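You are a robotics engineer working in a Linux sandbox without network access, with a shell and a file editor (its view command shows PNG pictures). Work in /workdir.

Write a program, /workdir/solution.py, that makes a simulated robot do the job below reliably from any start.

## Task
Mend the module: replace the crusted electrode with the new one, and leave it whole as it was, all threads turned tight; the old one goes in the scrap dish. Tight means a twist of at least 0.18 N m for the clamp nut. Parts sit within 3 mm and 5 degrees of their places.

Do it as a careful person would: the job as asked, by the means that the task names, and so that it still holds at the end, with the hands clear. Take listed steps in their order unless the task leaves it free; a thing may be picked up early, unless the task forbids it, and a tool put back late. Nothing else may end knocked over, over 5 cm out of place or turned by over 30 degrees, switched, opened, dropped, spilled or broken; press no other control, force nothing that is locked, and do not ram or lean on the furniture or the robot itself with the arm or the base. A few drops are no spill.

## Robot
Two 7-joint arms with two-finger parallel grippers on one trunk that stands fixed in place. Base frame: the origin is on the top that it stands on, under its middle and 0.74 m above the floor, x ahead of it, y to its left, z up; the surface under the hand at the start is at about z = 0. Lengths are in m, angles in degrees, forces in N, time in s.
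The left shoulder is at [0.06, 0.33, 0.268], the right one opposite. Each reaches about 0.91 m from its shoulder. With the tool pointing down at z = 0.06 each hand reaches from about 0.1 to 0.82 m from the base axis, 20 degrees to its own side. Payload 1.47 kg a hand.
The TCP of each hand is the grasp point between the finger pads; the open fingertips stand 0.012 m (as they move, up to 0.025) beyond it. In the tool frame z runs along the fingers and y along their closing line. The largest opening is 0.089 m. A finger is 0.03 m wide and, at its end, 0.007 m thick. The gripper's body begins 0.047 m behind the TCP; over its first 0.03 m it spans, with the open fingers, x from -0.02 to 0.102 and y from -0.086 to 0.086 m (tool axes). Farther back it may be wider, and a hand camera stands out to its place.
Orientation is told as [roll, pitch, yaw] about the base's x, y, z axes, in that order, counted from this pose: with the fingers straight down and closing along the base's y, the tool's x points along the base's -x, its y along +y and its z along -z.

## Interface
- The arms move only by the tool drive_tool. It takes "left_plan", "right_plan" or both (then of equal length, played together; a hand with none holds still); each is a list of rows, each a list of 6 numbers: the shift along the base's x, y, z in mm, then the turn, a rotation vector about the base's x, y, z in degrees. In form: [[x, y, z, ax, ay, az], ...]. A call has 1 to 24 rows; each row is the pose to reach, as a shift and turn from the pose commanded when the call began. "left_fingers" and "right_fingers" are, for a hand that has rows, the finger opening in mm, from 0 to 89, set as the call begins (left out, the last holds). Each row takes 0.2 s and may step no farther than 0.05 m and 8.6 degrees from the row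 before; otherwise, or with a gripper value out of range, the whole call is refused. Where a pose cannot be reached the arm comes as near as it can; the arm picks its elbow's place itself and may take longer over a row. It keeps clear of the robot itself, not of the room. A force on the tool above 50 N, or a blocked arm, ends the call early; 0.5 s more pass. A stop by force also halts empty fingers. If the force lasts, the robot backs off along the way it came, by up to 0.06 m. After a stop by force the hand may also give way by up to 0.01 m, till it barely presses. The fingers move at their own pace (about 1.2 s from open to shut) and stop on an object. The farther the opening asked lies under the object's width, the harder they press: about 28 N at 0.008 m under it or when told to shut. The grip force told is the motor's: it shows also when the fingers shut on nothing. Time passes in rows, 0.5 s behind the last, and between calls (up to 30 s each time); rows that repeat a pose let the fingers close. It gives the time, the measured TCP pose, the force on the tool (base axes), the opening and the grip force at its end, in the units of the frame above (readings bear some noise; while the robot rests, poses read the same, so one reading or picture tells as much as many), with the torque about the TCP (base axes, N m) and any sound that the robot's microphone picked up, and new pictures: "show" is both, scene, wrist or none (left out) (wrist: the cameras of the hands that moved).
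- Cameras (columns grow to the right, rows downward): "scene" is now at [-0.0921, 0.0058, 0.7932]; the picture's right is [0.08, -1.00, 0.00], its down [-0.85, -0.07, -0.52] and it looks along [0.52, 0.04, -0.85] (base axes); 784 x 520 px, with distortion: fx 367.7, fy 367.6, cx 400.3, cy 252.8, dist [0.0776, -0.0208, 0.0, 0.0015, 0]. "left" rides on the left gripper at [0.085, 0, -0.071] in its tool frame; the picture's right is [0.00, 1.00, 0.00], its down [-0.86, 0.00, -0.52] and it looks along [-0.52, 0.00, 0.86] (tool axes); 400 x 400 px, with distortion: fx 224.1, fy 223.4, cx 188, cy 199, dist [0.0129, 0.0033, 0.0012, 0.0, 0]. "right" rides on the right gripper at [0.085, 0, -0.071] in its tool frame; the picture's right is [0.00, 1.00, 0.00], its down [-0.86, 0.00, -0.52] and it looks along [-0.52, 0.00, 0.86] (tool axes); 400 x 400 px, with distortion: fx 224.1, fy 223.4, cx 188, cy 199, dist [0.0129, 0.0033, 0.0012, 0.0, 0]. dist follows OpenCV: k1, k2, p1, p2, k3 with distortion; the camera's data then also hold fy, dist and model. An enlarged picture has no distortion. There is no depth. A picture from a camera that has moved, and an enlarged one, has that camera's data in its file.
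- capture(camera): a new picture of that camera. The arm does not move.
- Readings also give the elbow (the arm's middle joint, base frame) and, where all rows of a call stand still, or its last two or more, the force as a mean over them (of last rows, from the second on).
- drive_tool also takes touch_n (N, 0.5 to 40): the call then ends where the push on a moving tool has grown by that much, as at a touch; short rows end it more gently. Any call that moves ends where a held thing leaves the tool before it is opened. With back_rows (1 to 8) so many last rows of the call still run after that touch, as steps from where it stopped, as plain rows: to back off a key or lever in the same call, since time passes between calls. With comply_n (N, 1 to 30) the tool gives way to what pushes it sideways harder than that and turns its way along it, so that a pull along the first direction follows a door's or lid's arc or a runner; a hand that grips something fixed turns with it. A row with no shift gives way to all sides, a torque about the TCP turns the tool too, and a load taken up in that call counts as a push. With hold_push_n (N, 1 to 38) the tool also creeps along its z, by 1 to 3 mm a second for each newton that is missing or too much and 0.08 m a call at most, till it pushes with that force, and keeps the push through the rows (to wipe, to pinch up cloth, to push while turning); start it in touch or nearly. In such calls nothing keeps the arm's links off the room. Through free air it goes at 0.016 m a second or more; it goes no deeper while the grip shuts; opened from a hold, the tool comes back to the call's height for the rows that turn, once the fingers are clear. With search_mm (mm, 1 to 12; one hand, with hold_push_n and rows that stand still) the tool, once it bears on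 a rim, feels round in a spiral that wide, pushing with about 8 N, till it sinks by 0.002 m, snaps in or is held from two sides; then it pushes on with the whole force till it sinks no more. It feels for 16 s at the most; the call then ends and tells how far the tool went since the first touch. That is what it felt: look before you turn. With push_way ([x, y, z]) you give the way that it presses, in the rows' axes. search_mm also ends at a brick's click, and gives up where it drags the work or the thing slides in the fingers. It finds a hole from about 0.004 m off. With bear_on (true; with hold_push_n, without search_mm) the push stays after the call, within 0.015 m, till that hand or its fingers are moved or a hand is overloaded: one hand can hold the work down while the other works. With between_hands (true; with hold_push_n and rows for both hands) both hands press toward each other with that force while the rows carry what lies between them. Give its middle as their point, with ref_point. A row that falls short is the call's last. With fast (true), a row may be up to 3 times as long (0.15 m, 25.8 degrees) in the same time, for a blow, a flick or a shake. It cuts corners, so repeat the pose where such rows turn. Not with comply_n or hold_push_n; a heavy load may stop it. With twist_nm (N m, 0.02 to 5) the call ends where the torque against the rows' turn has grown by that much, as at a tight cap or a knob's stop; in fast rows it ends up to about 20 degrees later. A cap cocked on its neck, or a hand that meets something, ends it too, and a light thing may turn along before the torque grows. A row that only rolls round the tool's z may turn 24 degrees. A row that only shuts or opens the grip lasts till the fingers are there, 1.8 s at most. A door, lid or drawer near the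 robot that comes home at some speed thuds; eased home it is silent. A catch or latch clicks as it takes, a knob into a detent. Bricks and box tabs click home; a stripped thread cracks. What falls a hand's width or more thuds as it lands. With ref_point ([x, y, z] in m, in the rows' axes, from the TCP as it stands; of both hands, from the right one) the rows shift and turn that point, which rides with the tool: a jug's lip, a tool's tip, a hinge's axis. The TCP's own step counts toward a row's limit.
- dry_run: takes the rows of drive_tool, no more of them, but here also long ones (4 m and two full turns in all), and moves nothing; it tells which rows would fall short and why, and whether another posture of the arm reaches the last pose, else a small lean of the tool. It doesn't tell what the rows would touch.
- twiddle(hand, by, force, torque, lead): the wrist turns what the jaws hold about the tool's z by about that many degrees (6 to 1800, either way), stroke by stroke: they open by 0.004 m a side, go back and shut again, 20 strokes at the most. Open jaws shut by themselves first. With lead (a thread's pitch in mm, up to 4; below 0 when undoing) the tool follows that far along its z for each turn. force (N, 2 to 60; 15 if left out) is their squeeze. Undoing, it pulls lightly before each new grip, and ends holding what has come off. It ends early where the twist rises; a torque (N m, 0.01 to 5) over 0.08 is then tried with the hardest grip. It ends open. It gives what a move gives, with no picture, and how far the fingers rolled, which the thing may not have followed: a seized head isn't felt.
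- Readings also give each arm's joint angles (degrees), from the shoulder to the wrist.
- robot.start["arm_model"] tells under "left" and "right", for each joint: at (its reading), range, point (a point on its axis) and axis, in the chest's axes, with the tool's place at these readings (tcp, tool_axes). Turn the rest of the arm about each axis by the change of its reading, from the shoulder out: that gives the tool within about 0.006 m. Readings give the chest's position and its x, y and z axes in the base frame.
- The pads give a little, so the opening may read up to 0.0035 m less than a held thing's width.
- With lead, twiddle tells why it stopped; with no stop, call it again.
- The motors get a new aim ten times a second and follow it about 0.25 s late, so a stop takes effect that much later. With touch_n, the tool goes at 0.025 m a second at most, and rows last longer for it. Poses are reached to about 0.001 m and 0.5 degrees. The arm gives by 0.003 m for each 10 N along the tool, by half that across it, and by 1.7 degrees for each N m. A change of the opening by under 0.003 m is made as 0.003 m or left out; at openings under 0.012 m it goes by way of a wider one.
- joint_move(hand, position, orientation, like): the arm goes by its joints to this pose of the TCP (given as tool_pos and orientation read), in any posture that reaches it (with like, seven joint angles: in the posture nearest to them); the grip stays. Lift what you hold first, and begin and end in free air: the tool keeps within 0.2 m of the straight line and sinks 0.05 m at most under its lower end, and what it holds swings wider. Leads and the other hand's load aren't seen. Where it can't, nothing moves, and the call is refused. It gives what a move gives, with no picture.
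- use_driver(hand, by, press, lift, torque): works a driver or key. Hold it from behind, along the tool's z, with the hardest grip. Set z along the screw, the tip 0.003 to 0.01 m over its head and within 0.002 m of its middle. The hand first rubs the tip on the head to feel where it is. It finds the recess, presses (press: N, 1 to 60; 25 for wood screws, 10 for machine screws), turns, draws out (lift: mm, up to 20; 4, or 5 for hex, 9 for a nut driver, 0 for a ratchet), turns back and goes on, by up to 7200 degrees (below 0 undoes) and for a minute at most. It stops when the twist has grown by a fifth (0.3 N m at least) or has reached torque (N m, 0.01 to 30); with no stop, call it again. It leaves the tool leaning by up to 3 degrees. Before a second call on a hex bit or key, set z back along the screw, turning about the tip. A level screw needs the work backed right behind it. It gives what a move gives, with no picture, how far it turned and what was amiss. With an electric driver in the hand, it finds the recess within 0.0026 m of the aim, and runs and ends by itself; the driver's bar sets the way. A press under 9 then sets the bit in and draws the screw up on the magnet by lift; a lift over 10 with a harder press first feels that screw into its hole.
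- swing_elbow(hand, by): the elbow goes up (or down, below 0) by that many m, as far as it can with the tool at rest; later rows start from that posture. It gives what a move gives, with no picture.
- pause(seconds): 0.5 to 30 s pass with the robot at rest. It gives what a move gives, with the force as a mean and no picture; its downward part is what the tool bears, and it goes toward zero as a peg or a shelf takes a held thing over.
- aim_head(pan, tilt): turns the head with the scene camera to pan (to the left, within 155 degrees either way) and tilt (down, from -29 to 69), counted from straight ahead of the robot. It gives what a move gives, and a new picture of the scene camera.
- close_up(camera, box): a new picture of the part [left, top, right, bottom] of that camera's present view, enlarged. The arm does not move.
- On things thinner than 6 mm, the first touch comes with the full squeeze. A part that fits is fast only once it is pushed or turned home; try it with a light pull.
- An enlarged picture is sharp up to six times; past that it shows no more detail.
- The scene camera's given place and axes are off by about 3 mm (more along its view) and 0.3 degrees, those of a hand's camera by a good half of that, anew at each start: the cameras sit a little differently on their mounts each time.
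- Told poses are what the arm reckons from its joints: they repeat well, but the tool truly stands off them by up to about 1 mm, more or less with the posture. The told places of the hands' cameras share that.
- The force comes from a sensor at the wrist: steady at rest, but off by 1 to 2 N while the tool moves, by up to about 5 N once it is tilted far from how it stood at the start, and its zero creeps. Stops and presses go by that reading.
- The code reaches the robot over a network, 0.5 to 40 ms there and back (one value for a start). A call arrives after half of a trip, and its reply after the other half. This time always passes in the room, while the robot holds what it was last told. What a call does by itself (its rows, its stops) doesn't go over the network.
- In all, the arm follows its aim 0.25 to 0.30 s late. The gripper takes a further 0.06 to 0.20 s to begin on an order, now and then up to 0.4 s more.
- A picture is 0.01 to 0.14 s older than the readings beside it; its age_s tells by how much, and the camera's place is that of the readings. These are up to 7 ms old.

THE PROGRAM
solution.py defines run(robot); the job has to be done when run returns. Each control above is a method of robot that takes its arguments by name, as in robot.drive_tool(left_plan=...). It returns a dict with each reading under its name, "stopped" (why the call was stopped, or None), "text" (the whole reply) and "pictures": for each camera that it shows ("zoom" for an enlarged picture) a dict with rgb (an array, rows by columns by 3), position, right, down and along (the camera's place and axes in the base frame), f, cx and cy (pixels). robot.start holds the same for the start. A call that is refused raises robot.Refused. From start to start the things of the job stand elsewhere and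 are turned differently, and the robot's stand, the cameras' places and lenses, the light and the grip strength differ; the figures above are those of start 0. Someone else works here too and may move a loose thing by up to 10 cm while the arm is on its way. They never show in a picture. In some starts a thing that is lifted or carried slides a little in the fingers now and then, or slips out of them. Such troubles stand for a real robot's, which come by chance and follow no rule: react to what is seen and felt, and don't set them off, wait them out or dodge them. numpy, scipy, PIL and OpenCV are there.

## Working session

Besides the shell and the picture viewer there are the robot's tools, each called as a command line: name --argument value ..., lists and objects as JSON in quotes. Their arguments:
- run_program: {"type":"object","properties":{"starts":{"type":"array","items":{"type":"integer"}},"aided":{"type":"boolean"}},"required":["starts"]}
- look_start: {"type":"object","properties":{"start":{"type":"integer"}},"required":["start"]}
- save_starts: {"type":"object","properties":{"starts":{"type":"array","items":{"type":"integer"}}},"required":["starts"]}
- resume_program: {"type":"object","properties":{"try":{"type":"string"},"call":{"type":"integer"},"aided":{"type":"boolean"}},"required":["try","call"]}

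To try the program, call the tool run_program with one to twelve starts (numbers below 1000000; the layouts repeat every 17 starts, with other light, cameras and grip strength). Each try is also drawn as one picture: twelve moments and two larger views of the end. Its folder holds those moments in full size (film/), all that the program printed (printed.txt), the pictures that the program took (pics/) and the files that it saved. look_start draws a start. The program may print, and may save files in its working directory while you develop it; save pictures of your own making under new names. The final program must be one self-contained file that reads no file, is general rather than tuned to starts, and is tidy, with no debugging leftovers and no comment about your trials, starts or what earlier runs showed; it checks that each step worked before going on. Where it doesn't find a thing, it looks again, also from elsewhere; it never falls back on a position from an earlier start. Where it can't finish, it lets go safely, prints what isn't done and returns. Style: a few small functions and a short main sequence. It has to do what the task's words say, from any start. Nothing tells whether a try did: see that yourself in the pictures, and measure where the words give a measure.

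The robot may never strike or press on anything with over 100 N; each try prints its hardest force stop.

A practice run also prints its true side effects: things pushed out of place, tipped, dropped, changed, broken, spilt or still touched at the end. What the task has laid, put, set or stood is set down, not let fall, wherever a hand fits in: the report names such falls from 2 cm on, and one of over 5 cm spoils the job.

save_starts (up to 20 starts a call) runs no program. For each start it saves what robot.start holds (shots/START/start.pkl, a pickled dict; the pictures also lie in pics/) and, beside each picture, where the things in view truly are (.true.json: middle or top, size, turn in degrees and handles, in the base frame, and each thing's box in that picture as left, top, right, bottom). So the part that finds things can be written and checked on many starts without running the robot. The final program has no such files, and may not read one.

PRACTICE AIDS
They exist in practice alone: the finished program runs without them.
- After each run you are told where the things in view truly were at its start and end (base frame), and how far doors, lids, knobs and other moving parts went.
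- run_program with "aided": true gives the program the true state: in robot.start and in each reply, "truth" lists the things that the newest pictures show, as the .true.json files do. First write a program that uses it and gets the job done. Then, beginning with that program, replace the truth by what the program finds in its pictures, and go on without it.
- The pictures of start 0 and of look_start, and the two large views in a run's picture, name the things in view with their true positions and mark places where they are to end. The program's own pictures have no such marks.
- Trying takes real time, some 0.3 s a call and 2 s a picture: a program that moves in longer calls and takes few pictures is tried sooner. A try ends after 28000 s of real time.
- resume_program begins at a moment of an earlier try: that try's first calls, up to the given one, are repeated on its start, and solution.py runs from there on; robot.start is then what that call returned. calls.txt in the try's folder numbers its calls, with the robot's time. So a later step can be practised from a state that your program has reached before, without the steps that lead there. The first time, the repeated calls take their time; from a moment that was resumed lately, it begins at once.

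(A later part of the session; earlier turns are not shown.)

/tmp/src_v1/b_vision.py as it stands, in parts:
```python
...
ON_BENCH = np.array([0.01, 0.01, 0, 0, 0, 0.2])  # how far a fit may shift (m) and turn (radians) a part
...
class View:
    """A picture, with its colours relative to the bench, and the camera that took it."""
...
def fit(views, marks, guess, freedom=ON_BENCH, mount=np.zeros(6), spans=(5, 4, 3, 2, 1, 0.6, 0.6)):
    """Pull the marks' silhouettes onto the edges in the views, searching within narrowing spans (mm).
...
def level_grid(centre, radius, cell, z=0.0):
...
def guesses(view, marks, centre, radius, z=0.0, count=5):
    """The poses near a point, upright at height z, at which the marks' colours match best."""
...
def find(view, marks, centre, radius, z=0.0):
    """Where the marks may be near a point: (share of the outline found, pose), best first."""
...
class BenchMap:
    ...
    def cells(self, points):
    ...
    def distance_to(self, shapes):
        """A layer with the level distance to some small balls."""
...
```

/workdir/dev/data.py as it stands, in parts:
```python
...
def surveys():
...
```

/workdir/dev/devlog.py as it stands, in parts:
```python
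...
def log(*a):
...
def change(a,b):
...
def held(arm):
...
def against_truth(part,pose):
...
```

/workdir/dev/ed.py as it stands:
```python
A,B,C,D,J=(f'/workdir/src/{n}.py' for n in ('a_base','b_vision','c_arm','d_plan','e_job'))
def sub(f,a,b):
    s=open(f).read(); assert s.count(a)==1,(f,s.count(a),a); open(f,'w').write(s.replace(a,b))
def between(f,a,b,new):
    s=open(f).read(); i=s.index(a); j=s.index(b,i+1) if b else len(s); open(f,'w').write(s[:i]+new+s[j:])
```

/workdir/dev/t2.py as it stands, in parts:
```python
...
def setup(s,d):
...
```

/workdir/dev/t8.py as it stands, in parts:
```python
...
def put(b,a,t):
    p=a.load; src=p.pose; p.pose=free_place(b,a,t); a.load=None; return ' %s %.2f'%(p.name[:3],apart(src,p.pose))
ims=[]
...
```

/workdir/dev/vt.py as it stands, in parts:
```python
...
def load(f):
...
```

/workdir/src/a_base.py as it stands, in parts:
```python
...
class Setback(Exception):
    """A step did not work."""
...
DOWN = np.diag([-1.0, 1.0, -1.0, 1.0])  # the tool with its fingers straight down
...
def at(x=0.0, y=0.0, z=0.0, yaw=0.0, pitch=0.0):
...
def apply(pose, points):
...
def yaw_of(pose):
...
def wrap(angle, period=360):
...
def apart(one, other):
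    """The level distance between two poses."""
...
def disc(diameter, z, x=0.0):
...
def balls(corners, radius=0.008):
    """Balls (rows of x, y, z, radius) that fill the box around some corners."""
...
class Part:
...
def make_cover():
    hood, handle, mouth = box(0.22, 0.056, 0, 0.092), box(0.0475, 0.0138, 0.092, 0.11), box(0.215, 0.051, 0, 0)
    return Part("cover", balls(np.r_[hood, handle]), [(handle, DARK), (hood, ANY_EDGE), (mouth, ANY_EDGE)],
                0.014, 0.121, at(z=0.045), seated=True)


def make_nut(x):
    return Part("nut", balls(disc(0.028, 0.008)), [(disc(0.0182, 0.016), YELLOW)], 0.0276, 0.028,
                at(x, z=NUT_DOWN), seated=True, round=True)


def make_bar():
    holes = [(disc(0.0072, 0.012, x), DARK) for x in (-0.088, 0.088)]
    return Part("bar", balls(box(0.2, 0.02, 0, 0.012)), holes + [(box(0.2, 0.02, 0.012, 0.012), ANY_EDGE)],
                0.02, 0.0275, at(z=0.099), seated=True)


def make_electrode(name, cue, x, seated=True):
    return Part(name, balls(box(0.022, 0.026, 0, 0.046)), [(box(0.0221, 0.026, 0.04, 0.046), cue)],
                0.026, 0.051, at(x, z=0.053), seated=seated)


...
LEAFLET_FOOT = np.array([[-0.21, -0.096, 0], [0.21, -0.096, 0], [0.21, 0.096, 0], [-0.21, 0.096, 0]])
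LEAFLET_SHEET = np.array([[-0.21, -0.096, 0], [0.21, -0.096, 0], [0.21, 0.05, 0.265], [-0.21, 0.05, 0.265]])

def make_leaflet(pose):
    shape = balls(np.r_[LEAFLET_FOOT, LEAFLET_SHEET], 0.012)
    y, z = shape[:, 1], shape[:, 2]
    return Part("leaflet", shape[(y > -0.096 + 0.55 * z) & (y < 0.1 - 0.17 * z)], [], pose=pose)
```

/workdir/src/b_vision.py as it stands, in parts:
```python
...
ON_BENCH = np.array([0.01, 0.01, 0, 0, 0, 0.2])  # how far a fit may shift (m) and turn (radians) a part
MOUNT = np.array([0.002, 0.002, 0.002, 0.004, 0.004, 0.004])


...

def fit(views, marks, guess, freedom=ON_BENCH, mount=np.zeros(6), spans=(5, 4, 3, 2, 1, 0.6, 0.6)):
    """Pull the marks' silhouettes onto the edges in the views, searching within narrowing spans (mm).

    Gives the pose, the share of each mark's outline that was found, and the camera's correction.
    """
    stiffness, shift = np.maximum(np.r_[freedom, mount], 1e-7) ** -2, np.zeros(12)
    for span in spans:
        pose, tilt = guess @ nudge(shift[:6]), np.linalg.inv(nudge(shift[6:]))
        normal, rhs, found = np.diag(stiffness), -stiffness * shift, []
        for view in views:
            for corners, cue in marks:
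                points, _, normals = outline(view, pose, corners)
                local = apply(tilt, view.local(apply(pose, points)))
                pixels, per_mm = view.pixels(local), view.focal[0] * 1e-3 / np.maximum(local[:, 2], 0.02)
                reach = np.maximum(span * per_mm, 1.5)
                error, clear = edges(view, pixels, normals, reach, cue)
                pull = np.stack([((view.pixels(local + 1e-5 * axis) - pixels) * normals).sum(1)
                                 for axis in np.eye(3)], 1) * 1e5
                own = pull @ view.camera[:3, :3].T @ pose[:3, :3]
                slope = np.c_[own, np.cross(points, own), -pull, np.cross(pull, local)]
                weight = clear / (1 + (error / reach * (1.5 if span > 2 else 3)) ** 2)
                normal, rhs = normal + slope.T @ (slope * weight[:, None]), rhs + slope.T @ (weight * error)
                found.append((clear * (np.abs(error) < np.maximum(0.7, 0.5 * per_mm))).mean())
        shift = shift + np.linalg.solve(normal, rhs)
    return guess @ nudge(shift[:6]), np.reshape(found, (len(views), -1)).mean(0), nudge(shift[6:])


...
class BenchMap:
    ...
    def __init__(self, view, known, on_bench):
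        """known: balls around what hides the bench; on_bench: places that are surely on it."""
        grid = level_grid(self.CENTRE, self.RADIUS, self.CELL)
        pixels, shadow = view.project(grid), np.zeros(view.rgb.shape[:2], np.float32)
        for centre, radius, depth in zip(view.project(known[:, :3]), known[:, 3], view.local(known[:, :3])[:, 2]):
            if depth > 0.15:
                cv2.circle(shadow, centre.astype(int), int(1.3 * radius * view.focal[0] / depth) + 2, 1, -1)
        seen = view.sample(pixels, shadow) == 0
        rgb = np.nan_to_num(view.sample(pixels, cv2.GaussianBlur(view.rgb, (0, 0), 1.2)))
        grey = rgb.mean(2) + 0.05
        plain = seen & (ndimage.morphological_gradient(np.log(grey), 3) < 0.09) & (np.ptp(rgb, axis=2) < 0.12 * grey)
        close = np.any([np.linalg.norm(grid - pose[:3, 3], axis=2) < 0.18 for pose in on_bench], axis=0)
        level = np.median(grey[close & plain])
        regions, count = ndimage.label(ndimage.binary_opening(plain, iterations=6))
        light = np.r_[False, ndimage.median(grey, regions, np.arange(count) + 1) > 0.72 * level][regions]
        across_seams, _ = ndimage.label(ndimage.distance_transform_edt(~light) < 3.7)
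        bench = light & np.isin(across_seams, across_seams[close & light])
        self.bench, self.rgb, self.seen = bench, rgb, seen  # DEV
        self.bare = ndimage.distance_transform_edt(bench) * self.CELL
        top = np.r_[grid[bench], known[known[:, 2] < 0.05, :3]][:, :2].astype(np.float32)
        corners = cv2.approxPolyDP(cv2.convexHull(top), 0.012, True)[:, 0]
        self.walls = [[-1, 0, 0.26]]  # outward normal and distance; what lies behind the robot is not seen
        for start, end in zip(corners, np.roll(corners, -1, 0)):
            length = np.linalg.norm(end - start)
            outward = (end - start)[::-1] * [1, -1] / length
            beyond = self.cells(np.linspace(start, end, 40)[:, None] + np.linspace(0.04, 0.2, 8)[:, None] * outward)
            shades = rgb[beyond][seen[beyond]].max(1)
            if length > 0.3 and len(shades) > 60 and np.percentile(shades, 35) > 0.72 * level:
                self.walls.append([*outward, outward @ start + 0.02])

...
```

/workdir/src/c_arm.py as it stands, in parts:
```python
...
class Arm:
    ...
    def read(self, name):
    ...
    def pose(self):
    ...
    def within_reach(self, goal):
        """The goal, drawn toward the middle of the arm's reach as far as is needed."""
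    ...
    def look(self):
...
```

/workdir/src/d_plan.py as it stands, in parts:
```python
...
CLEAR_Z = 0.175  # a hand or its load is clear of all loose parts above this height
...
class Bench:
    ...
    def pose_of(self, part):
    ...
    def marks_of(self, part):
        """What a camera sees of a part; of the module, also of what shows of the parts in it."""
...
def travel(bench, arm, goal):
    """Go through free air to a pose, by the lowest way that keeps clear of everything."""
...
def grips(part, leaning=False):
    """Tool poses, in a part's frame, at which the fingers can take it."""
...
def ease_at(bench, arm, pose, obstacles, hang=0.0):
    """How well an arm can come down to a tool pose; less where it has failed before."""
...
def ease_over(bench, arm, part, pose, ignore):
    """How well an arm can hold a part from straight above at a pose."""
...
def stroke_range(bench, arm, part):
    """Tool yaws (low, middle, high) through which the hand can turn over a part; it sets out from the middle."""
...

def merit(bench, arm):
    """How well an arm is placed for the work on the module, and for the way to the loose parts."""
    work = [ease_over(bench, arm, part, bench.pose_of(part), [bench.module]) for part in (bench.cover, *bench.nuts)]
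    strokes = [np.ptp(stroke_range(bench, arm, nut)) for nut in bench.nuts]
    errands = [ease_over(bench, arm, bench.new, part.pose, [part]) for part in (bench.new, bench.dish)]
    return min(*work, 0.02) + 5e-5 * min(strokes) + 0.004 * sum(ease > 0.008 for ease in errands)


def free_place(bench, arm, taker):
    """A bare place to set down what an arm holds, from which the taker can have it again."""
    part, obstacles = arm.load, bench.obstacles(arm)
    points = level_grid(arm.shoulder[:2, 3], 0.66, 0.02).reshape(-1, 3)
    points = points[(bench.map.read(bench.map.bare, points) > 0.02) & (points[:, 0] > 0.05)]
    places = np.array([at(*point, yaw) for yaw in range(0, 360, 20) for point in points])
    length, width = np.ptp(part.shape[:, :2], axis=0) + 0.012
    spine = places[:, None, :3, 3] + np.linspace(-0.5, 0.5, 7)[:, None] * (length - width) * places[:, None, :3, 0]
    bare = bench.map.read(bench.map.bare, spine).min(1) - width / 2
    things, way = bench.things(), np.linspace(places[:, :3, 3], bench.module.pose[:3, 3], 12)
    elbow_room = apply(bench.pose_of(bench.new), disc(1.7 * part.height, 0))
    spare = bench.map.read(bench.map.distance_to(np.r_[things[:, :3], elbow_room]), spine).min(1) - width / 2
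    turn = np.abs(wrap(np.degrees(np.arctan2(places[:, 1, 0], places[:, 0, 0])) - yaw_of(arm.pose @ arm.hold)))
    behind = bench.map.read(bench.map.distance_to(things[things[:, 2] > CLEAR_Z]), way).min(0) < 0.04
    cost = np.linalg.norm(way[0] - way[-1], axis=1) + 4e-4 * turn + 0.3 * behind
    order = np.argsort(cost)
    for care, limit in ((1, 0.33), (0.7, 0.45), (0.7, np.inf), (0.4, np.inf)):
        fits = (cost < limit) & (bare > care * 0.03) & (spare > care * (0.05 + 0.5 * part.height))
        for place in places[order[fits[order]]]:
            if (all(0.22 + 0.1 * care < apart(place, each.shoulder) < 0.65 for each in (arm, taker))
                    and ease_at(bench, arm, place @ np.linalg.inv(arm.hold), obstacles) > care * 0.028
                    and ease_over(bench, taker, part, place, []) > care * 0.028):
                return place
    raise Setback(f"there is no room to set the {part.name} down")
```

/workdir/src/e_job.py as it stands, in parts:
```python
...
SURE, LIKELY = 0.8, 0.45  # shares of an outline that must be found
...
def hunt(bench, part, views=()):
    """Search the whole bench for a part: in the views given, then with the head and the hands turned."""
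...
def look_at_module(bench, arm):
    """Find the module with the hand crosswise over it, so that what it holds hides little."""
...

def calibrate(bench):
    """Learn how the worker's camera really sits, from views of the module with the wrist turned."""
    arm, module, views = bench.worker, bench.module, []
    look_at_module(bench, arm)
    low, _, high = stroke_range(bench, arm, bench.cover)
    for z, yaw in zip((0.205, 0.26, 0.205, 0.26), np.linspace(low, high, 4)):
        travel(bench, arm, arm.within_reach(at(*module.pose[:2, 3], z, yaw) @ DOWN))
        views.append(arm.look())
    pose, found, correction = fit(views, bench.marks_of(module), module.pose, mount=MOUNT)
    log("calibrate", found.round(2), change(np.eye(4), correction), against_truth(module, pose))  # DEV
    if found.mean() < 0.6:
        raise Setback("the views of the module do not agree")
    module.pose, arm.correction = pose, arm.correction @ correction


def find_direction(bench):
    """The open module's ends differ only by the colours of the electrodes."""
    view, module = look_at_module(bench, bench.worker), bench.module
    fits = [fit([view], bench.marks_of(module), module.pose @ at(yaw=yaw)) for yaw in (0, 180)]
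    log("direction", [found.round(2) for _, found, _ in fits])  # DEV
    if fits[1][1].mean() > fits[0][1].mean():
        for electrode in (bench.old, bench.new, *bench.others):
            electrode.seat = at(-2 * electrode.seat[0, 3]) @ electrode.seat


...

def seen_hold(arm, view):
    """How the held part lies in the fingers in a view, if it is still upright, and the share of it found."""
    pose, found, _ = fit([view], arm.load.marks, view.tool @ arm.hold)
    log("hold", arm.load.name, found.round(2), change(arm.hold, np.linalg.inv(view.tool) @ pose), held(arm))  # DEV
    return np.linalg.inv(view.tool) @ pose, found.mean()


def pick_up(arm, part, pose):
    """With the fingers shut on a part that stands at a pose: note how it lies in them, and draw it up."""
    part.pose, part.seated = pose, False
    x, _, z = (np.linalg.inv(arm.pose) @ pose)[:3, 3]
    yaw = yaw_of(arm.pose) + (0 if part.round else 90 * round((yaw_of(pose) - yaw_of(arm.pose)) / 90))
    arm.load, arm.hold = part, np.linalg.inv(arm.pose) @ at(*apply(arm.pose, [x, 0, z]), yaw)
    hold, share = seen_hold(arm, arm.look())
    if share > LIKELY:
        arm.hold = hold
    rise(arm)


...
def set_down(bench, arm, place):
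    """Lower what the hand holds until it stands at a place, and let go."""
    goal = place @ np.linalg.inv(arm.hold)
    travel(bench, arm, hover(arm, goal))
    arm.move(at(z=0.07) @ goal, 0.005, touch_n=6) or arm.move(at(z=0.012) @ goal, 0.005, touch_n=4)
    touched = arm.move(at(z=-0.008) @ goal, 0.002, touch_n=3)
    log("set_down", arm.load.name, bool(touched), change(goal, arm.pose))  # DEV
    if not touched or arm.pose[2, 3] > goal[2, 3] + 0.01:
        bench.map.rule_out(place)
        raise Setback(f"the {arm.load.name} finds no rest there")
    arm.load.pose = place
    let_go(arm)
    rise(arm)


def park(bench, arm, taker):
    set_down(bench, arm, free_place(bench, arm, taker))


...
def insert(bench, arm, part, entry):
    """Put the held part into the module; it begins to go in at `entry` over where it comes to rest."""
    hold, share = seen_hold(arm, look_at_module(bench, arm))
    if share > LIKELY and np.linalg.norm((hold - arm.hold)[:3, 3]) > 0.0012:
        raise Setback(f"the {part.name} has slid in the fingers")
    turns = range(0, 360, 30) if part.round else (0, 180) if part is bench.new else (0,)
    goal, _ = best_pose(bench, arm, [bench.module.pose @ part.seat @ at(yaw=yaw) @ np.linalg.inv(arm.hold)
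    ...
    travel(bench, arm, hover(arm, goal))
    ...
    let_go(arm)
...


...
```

View /tmp/m.png

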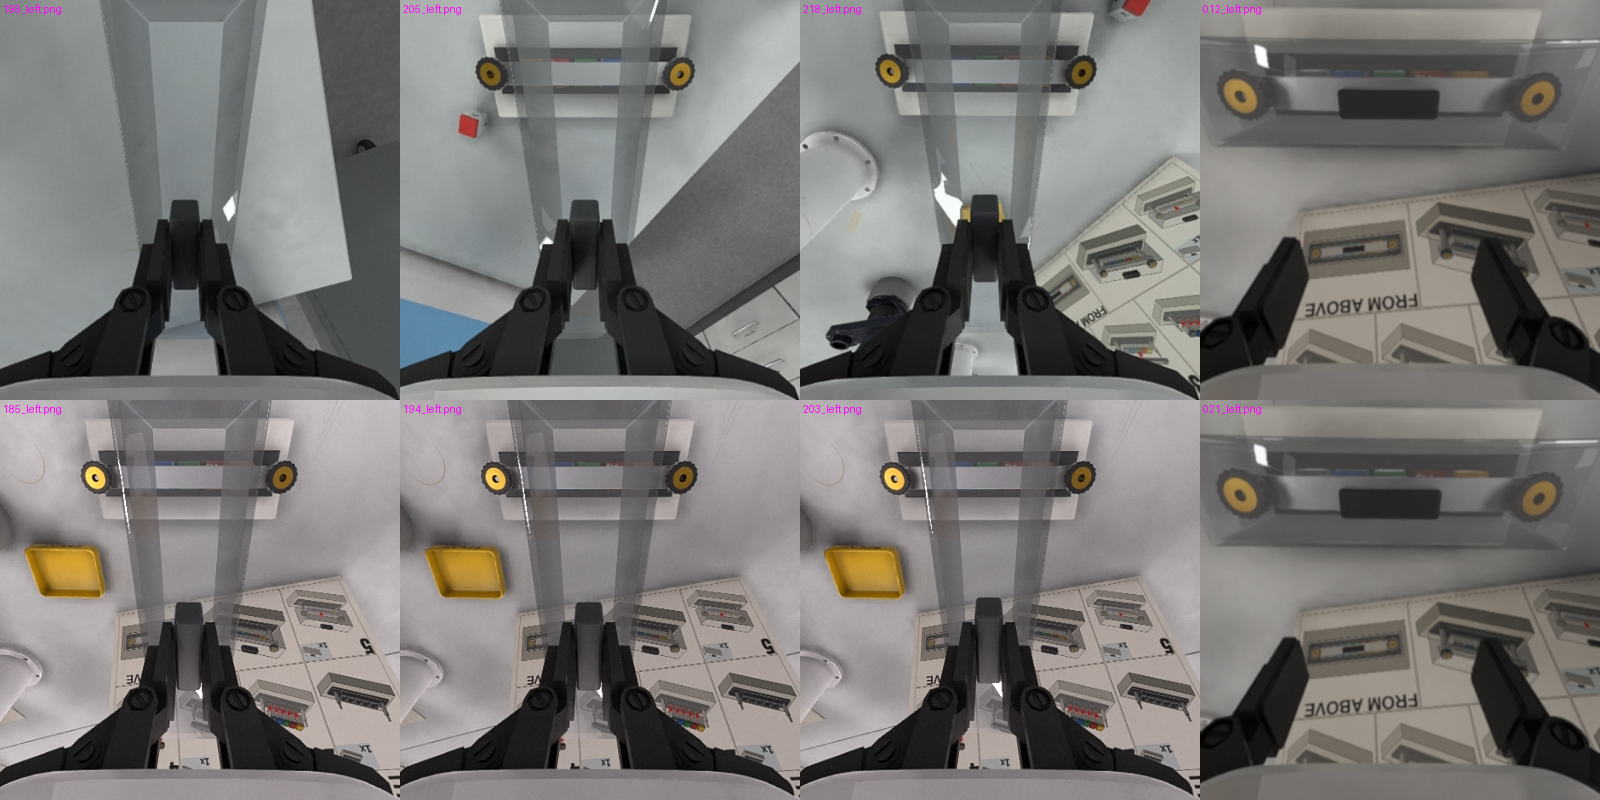

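```bash
cd /workdir && cat dev/vt.py | head -30; cat > dev/t9.py <<'E'
from t6 import *
b=setup(13,dict((s%17,d) for s,d in surveys())[13])
v=View(load('runs/020_start200/pics/012_left.png'))
M=b.marks_of(b.module)
print([ (g[:2,3],round(yaw_of(g))) for g in guesses(v,M,b.module.pose[:3,3],0.13)])
print([(round(s,2),p[:2,3],round(yaw_of(p))) for s,p in find(v,M,b.module.pose[:3,3],0.13)])
p,f,_=fit([v],M,b.module.pose); print(f,p[:2,3],yaw_of(p))
E
python3 dev/t9.py; sed -n 2,4p runs/020_start200/log.txt
```

```text
import numpy as np, cv2, json
from PIL import Image
def load(f):
    d=json.load(open(f.replace('.png','.json'))); d['rgb']=np.array(Image.open(f).convert('RGB')); return d
def proj(p,X):
    A=np.array([p['right'],p['down'],p['along']]); c=(np.asarray(X)-p['position'])@A.T
    x=c[...,0]/c[...,2]; y=c[...,1]/c[...,2]; k1,k2,p1,p2,k3=p.get('dist',[0]*5); r=x*x+y*y; g=1+r*(k1+r*(k2+r*k3))
    return np.stack([p['f']*(x*g+2*p1*x*y+p2*(r+2*x*x))+p['cx'],p.get('fy',p['f'])*(y*g+p1*(r+2*y*y)+2*p2*x*y)+p['cy']],-1)
def plane(p,o,a,b,ra,rb,res):
    A,B=np.meshgrid(np.arange(ra[0],ra[1],res),np.arange(rb[1],rb[0],-res))
    uv=proj(p,np.array(o)+A[...,None]*a+B[...,None]*b).astype(np.float32)
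    im=cv2.remap(p['rgb'],uv[...,0],uv[...,1],cv2.INTER_CUBIC)
    for t in np.arange(np.ceil(ra[0]*100),ra[1]*100): 
        x=int(round((t/100-ra[0])/res)); cv2.line(im,(x,0),(x,6),(255,0,255)); cv2.putText(im,str(int(t)),(x-5,17),0,0.35,(255,0,255))
    for t in np.arange(np.ceil(rb[0]*100),rb[1]*100): 
        y=int(round((rb[1]-t/100)/res)); cv2.line(im,(0,y),(6,y),(255,0,255)); cv2.putText(im,str(int(t)),(8,y+4),0,0.35,(255,0,255))
    return im
[(array([0.534, 0.058]), 167), (array([ 0.448, -0.012]), -91), (array([ 0.598, -0.046]), -103)]
[(np.float64(0.32), array([0.534, 0.058]), 168), (np.float64(0.29), array([ 0.599, -0.046]), -103), (np.float64(0.28), array([ 0.448, -0.011]), -91), (np.float64(0.05), array([0.533, 0.061]), -102), (np.float64(0.04), array([ 0.596, -0.042]), -14), (np.float64(0.02), array([ 0.445, -0.009]), -7)]
[0.333 0.375 0.312 0.25 ] [0.534 0.058] 167.6453920273247
  13.7 hunt dish ['0.73 0.284 0.163', '0.69 0.284 0.157', '0.62 0.284 0.159']
  13.7 hunt new electrode ['0.99 0.854 0.130', '0.98 0.855 0.139', '0.98 0.854 0.130', '0.88 0.855 0.138', '0.53 0.595 -0.416', '0.52 -0.149 -0.022']
  13.7 worker left
```

View /workdir/runs/020_start203/film.png

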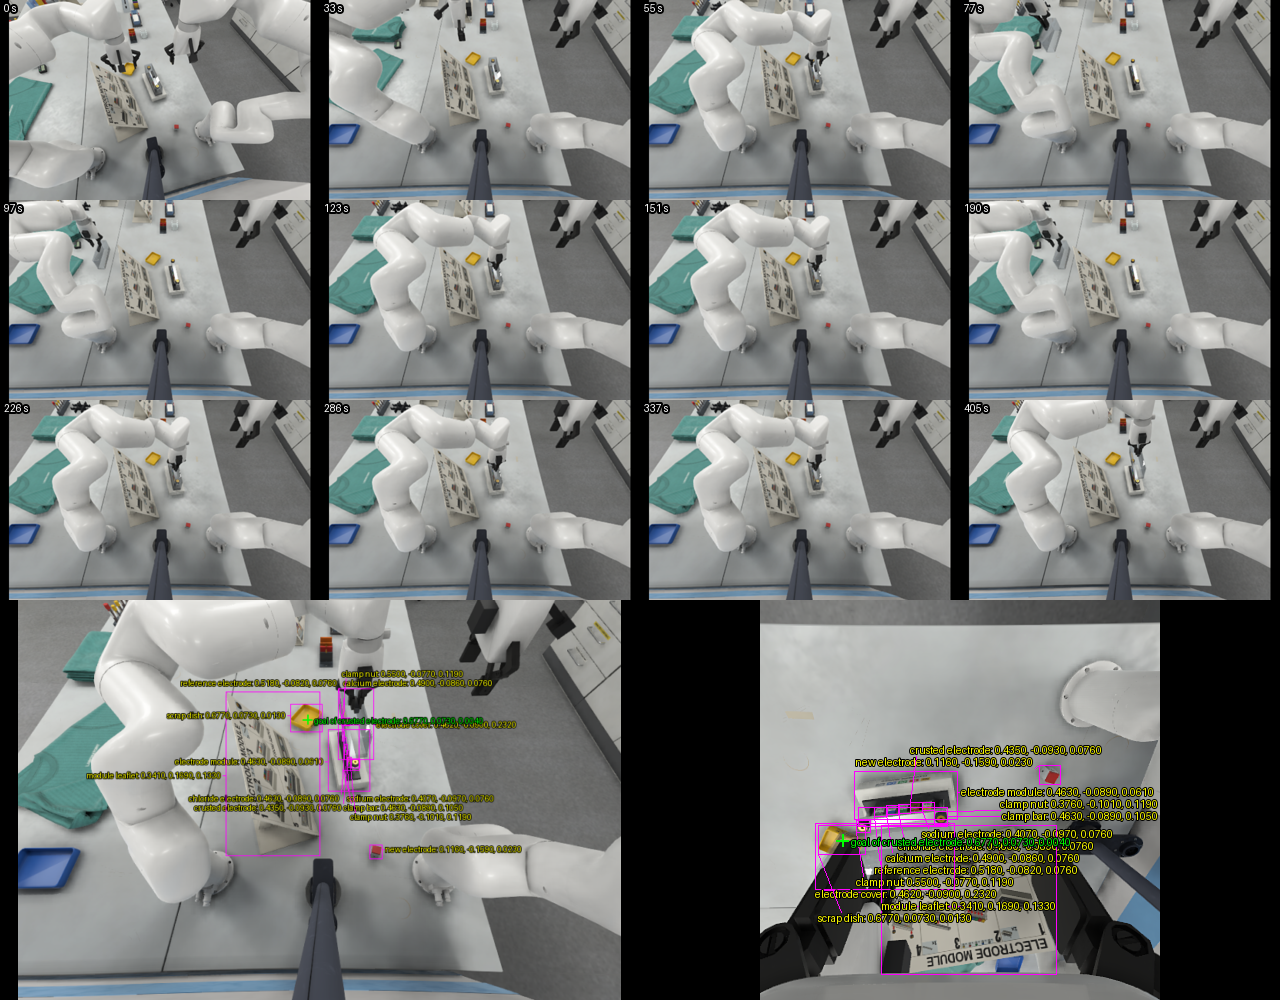

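```bash
cd /workdir && cat > /tmp/a.py <<'E'
import sys; sys.path.insert(0,'/workdir/dev')
from t6 import *
L=make_leaflet(np.eye(4)); print(len(L.shape), L.shape[:,2].max(), np.unique(L.shape[:,1:3].round(3),axis=0).T)
E
python3 /tmp/a.py
```

```text
540 0.2290222222222222 [[-0.088 -0.058 -0.058 -0.058 -0.029 -0.029 -0.029 -0.029 -0.029  0.     0.     0.     0.     0.     0.     0.     0.029  0.029  0.029  0.029  0.029  0.029  0.029  0.029  0.058  0.058  0.058  0.058
   0.058  0.058  0.058  0.058  0.058  0.088  0.088  0.088]
 [ 0.008  0.008  0.036  0.064  0.008  0.036  0.064  0.091  0.119  0.008  0.036  0.064  0.091  0.119  0.146  0.174  0.008  0.036  0.064  0.091  0.119  0.146  0.174  0.201  0.008  0.036  0.064  0.091
   0.119  0.146  0.174  0.201  0.229  0.008  0.036  0.064]]
```

```bash
cd /workdir && python3 - <<'E'
import sys; sys.path.insert(0,'dev')
from ed import *
between(A,'def make_leaflet',None,'''def make_leaflet(pose):
    layers = np.linspace(LEAFLET_FOOT, LEAFLET_SHEET[[3, 2, 2, 3]], 10)
    return Part("leaflet", np.concatenate([balls(corners, 0.015) for corners in layers]), [], pose=pose)
''')
sub(A,'0.014, 0.121, at(z=0.045)','0.014, 0.119, at(z=0.046)')
sub(A,'0.0276, 0.028,','0.0276, 0.0265,')
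sub(A,'0.02, 0.0275,','0.02, 0.026,')
sub(A,'0.026, 0.051,','0.026, 0.048,')
# free_place
between(D,'def merit',None,'''def merit(bench, arm):
    """How well an arm is placed for the work on the module, and for the ways to and from it."""
    work = min(ease_over(bench, arm, part, bench.pose_of(part), [bench.module]) for part in (bench.cover, *bench.nuts))
    if work < 0.005:
        return work - 1
    strokes = [np.ptp(stroke_range(bench, arm, nut)) for nut in bench.nuts]
    errands = [ease_over(bench, arm, bench.new, part.pose, [part]) for part in (bench.new, bench.dish)]
    _, way = free_place(bench, arm, arm, bench.cover, np.linalg.inv(grips(bench.cover)[0]))
    return min(work, 0.02) + 5e-5 * min(strokes) + 0.004 * sum(ease > 0.008 for ease in errands) - 0.025 * way


def free_place(bench, arm, taker, part, hold):
    """A bare place where an arm can set a part down and the taker can have it again, and the cost of going there."""
    points = level_grid(arm.shoulder[:2, 3], 0.66, 0.02).reshape(-1, 3)
    points = points[(bench.map.read(bench.map.bare, points) > 0.02) & (points[:, 0] > 0.05)]
    places = np.array([at(*point, yaw) for yaw in range(0, 360, 20) for point in points])
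    length, width = np.ptp(part.shape[:, :2], axis=0) + 0.012
    spine = places[:, None, :3, 3] + np.linspace(-0.5, 0.5, 7)[:, None] * (length - width) * places[:, None, :3, 0]
    things, elbow_room = bench.things()[:, :3], apply(bench.pose_of(bench.new), disc(1.7 * part.height, 0))
    bare, inland, spare = (bench.map.read(layer, spine).min(1) - width / 2 for layer in (
        bench.map.bare, bench.map.inland, bench.map.distance_to(np.r_[things, elbow_room])))
    turn = np.abs(wrap(np.degrees(np.arctan2(places[:, 1, 0], places[:, 0, 0])) - yaw_of(arm.pose @ hold)))
    way = np.linspace(places[:, :3, 3], bench.module.pose[:3, 3], 12)
    behind = bench.map.read(bench.map.distance_to(things[things[:, 2] > CLEAR_Z]), way).min(0) < 0.04
    cost = np.linalg.norm(way[0] - way[-1], axis=1) + 4e-4 * turn + 0.3 * behind + np.maximum(0.2 - inland, 0)
    order, obstacles = np.argsort(cost), bench.obstacles(arm)
    for care, limit in ((1, 0.35), (0.7, 0.5), (0.7, np.inf), (0.4, np.inf)):
        fits = (cost < limit) & (bare > care * 0.03) & (spare > care * (0.05 + 0.5 * part.height))
        for index in order[fits[order]]:
            if (all(0.22 + 0.1 * care < apart(places[index], each.shoulder) < 0.68 for each in (arm, taker))
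                    and ease_at(bench, arm, places[index] @ np.linalg.inv(hold), obstacles, part.grip_z) > care * 0.028
                    and ease_over(bench, taker, part, places[index], []) > care * 0.028):
                return places[index], cost[index]
    raise Setback(f"there is no room to set the {part.name} down")
''')
sub(B,'''        self.walls = [[-1, 0, 0.26]]''','''        outline = cv2.fillConvexPoly(np.zeros(bench.shape, np.uint8), np.transpose(self.cells(corners)[::-1]), 1)
        self.inland = ndimage.distance_transform_edt(outline) * self.CELL
        self.walls = [[-1, 0, 0.26]]''')
sub(J,'set_down(bench, arm, free_place(bench, arm, taker))','set_down(bench, arm, free_place(bench, arm, taker, arm.load, arm.hold)[0])')
between(J,'def calibrate','def find_direction','''def calibrate(bench):
    """Learn how the worker's camera really sits, from views of the module with the wrist turned."""
    arm, module, views = bench.worker, bench.module, []
    low, _, high = stroke_range(bench, arm, bench.cover)
    for z, yaw in zip((0.26, 0.205, 0.26, 0.205), np.linspace(low, high, 4)):
        travel(bench, arm, arm.within_reach(at(*module.pose[:2, 3], z, yaw) @ DOWN))
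        views.append(arm.look())
    pose, found, correction = fit(views, bench.marks_of(module), module.pose, mount=MOUNT, spans=WIDE)
    log("calibrate", found.round(2), change(np.eye(4), correction), against_truth(module, pose))  # DEV
    if found.mean() < 0.6:
        hunt(bench, module)
        raise Setback("the views of the module do not agree")
    module.pose, arm.correction = pose, arm.correction @ correction


''')
sub(B,'spans=(5, 4, 3, 2, 1, 0.6, 0.6))','spans=WIDE[2:])')
sub(B,'''MOUNT = np.array([0.002, 0.002, 0.002, 0.004, 0.004, 0.004])
''','''SLIDING = np.array([0.0003, 0.0003, 0.01, 0, 0, 0.005])  # the same for a part in the fingers
MOUNT = np.array([0.002, 0.002, 0.002, 0.004, 0.004, 0.004])  # and for a camera on its mount
WIDE = (8, 6, 5, 4, 3, 2, 1, 0.6, 0.6)
''')
between(J,'def seen_hold','def pick_up','''def see_hold(arm, view, freedom=SLIDING):
    """Note how the held part lies in the fingers in a view."""
    pose, found, _ = fit([view], arm.load.marks, view.tool @ arm.hold, freedom, spans=WIDE[2 * (freedom is ON_BENCH):])
    log("hold", arm.load.name, found.round(2), change(arm.hold, np.linalg.inv(view.tool) @ pose), held(arm))  # DEV
    if found.mean() > 0.4:
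        arm.hold = np.linalg.inv(view.tool) @ pose


''')
sub(J,'''    hold, share = seen_hold(arm, arm.look())
    if share > LIKELY:
        arm.hold = hold
''','''    see_hold(arm, arm.look(), ON_BENCH)
''')
sub(J,'''    hold, share = seen_hold(arm, look_at_module(bench, arm))
    if share > LIKELY and np.linalg.norm((hold - arm.hold)[:3, 3]) > 0.0012:
        raise Setback(f"the {part.name} has slid in the fingers")
''','''    see_hold(arm, look_at_module(bench, arm))
''')
sub(J,'goal[2, 3] + 0.01:','goal[2, 3] + 0.018:')
E
sed -i 's/p.pose=free_place(b,a,t)/p.pose=free_place(b,a,t,p,a.hold)[0]/' dev/t8.py; python3 dev/t8.py
```

```text
 0 left  merit 0.034 0.029 str [260, 260] cov 0.24 nut 0.22 nut 0.21 bar 0.24 | new 0.026 dish [0.03, 0.03] 2s
 1 right merit -2.000 0.031 str [260, 260] cov 0.39 nut 0.22 nut 0.47 bar 0.46 | new 0.021 dish [0.03, 0.03] 2s
 2 left  merit 0.026 -2.000 str [260, 260] cov 0.28 nut 0.13 nut 0.29 bar 0.28 | new 0.015 dish [0.021, 0.03] 2s
 3 right merit 0.024 0.030 str [260, 260] cov 0.26 nut 0.30 nut 0.18 bar 0.43 | new -1.000 dish [0.03, 0.03] left 0.030/20 right 0.030/45 new 0.51 3s
 4 left  merit 0.023 0.021 str [260, 210] cov 0.45 nut 0.18 nut 0.23 bar 0.35 | new -1.000 dish [0.024, -1.0] left 0.030/33 right 0.023/45 new 0.39 3s
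 5 left  merit 0.033 -2.000 str [260, 260] cov 0.29 nut 0.14 nut 0.27 bar 0.30 | new 0.011 dish [0.012, 0.03] 1s
 6 left  merit 0.030 -1.040 str [260, 260] cov 0.30 nut 0.30 nut 0.32 bar 0.30 | new 0.030 dish [0.03, -0.022] 2s
 7 left  merit 0.034 0.015 str [260, 260] cov 0.18 nut 0.14 nut 0.32 bar 0.32 | new 0.030 dish [0.023, 0.03] 2s
 8 left  merit 0.033 -0.001 str [260, 260] cov 0.32 nut 0.18 nut 0.38(0.020) bar 0.37 | new 0.029 dish [0.03, -0.023] 2s
 9 left  merit 0.029 -1.022 str [260, 260] cov 0.30 nut 0.29 nut 0.16 bar 0.41 | new -1.000 dish [0.03, 0.008] left 0.019/33 right -0.006/45 new 0.38 3s
10 right merit -0.995 0.020 str [260, 260] cov 0.50 nut 0.18 nut 0.27 bar 0.28 | new -1.000 dish [-1.0, 0.03] left 0.018/45 right 0.022/45 new 0.58 6s
11 left  merit 0.030 0.026 str [260, 260] cov 0.32 nut 0.19 nut 0.14 bar 0.36 | new -1.000 dish [0.03, -1.0] left 0.030/33 right 0.023/20 new 0.28 4s
12 right merit -1.033 0.024 str [260, 249] cov 0.30 nut 0.16 nut 0.38(0.011) bar 0.41 | new 0.030 dish [0.009, -0.038] 2s
13 left  merit 0.030 0.029 str [260, 260] cov 0.21 nut 0.30 nut 0.24 bar 0.38 | new -1.000 dish [0.028, 0.03] left 0.030/33 right -1.000/0 new 0.16 3s
14 left  merit 0.032 -2.000 str [260, 260] cov 0.17 nut 0.16 nut 0.14 bar 0.29 | new -1.000 dish [0.03, 0.03] left -1.000/0 right 0.030/33 new 0.60 2s
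15 left  merit 0.033 -2.000 str [260, 260] cov 0.30 nut 0.27 nut 0.30 bar 0.32 | new 0.030 dish [0.03, -0.079] 1s
16 right merit 0.021 0.025 str [260, 260] cov 0.20 nut 0.15 nut 0.19 bar 0.32 | new -1.000 dish [-1.0, 0.03] left 0.030/45 right 0.030/33 new 0.37 3s
```

```bash
cd /workdir && wc -l src/*.py dev/*.py && cat src/a_base.py
```

```text
  156 src/a_base.py
  217 src/b_vision.py
  159 src/c_arm.py
  184 src/d_plan.py
  432 src/e_job.py
    5 dev/build.py
   18 dev/data.py
   22 dev/devlog.py
   23 dev/e1.py
   13 dev/e2.py
   21 dev/e3.py
   36 dev/e4.py
   15 dev/e5.py
   23 dev/e6.py
   20 dev/e7.py
   31 dev/e8.py
   10 dev/e9.py
    5 dev/ed.py
   39 dev/kin.py
   60 dev/lib.py
   10 dev/mont.py
   18 dev/t1.py
   37 dev/t2.py
   16 dev/t3.py
    9 dev/t4.py
   16 dev/t5.py
   13 dev/t6.py
   18 dev/t7.py
   27 dev/t8.py
    7 dev/t9.py
   67 dev/v1.py
   17 dev/vt.py
   65 dev/x1.py
 1809 total
"""Mend the electrode module: open it, swap the crusted electrode for the new one, close it again.

Lengths are in metres and angles in degrees. A pose is a 4 x 4 matrix in the base frame; a part's
own frame has its origin under its middle and its x axis along its length.
"""
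from dataclasses import dataclass

import cv2
import numpy as np
from scipy import ndimage, optimize
from scipy.spatial.distance import cdist
from scipy.spatial.transform import Rotation


class Setback(Exception):
    """A step did not work."""


class Blocked(Setback):
    """An arm did not get where it was sent."""


# ---------------------------------------------------------------- geometry

DOWN = np.diag([-1.0, 1.0, -1.0, 1.0])  # the tool with its fingers straight down


def frame(position, rotation):
    pose = np.eye(4)
    pose[:3, :3], pose[:3, 3] = rotation, position
    return pose


def at(x=0.0, y=0.0, z=0.0, yaw=0.0, pitch=0.0):
    return frame([x, y, z], Rotation.from_euler("ZY", [yaw, pitch], degrees=True).as_matrix())


def nudge(step):
    """The pose for a shift and a rotation vector (radians)."""
    return frame(step[:3], Rotation.from_rotvec(step[3:]).as_matrix())


def apply(pose, points):
    return np.asarray(points) @ pose[:3, :3].T + pose[:3, 3]


def yaw_of(pose):
    return np.degrees(np.arctan2(-pose[0, 1], pose[1, 1]))


def wrap(angle, period=360):
    return (angle + period / 2) % period - period / 2


def apart(one, other):
    """The level distance between two poses."""
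    return np.linalg.norm(one[:2, 3] - other[:2, 3])


def difference(start, goal):
    """The shift (m) and the rotation vector (degrees) from one pose to another, in base axes."""
    turn = Rotation.from_matrix(goal[:3, :3] @ start[:3, :3].T).as_rotvec(degrees=True)
    return np.r_[goal[:3, 3] - start[:3, 3], turn]


def box(length, width, bottom, top, x=0.0):
    return np.array([[x + a * length / 2, b * width / 2, z]
                     for a in (-1, 1) for b in (-1, 1) for z in (bottom, top)])


def disc(diameter, z, x=0.0):
    angle = np.linspace(0, 2 * np.pi, 24, endpoint=False)
    return np.c_[x + diameter / 2 * np.cos(angle), diameter / 2 * np.sin(angle), np.full(24, z)]


def balls(corners, radius=0.008):
    """Balls (rows of x, y, z, radius) that fill the box around some corners."""
    low, high = corners.min(0), corners.max(0)
    inset = np.minimum(radius * 0.7, (high - low) / 2)
    ticks = [np.linspace(a, b, int((b - a) / (2.4 * radius) + 1.9)) for a, b in zip(low + inset, high - inset)]
    points = np.stack(np.meshgrid(*ticks), -1).reshape(-1, 3)
    return np.c_[points, np.full(len(points), radius)]


def moved(pose, shape):
    return np.c_[apply(pose, shape[:, :3]), shape[:, 3]]


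# ---------------------------------------------------------------- parts

# A cue weighs red, green and blue so that a part stands out from what is around it.
DARK, YELLOW, RED = (-1 / 3, -1 / 3, -1 / 3), (0.25, 0.75, -1), (1, -1.5, 0.5)
GREEN, BLUE, ANY_EDGE = (-1, 1, 0), (-1, 0, 1), None

PITCH = 0.001  # of the studs' thread
NUT_DOWN, NUT_FREE = 0.111, 0.117  # a nut's height on the bar, and at the start of the thread
TIGHT = 0.29  # N m, well over the 0.18 asked for


@dataclass(eq=False)
class Part:
    name: str
    shape: np.ndarray  # balls that fill it
    marks: list  # what a camera sees of it: (corners of a convex solid, cue)
    width: float = 0.0  # between the fingers
    grip_z: float = 0.0  # height of the TCP over its foot when it is held
    seat: np.ndarray = None  # its place in the module's frame
    pose: np.ndarray = None
    seated: bool = False
    round: bool = False
    sink: float = 0.0

    @property
    def height(self):
        return (self.shape[:, 2] + 0.7 * self.shape[:, 3]).max()


def make_module():
    shape = np.r_[balls(box(0.24, 0.11, 0, 0.045)), balls(box(0.19, 0.04, 0.045, 0.122))]
    return Part("module", shape, [(box(0.214, 0.0498, 0.045, 0.051), DARK)])


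def make_cover():
    hood, handle, mouth = box(0.22, 0.056, 0, 0.092), box(0.0475, 0.0138, 0.092, 0.11), box(0.215, 0.051, 0, 0)
    return Part("cover", balls(np.r_[hood, handle]), [(handle, DARK), (hood, ANY_EDGE), (mouth, ANY_EDGE)],
                0.014, 0.119, at(z=0.046), seated=True)


def make_nut(x):
    return Part("nut", balls(disc(0.028, 0.008)), [(disc(0.0182, 0.016), YELLOW)], 0.0276, 0.0265,
                at(x, z=NUT_DOWN), seated=True, round=True)


def make_bar():
    holes = [(disc(0.0072, 0.012, x), DARK) for x in (-0.088, 0.088)]
    return Part("bar", balls(box(0.2, 0.02, 0, 0.012)), holes + [(box(0.2, 0.02, 0.012, 0.012), ANY_EDGE)],
                0.02, 0.026, at(z=0.099), seated=True)


def make_electrode(name, cue, x, seated=True):
    return Part(name, balls(box(0.022, 0.026, 0, 0.046)), [(box(0.0221, 0.026, 0.04, 0.046), cue)],
                0.026, 0.048, at(x, z=0.053), seated=seated)


def make_dish():
    corners = box(0.11, 0.09, 0, 0.025)
    return Part("dish", balls(corners), [(corners, YELLOW)])


LEAFLET_FOOT = np.array([[-0.21, -0.096, 0], [0.21, -0.096, 0], [0.21, 0.096, 0], [-0.21, 0.096, 0]])
LEAFLET_SHEET = np.array([[-0.21, -0.096, 0], [0.21, -0.096, 0], [0.21, 0.05, 0.265], [-0.21, 0.05, 0.265]])


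def make_leaflet(pose):
    layers = np.linspace(LEAFLET_FOOT, LEAFLET_SHEET[[3, 2, 2, 3]], 10)
    return Part("leaflet", np.concatenate([balls(corners, 0.015) for corners in layers]), [], pose=pose)
```

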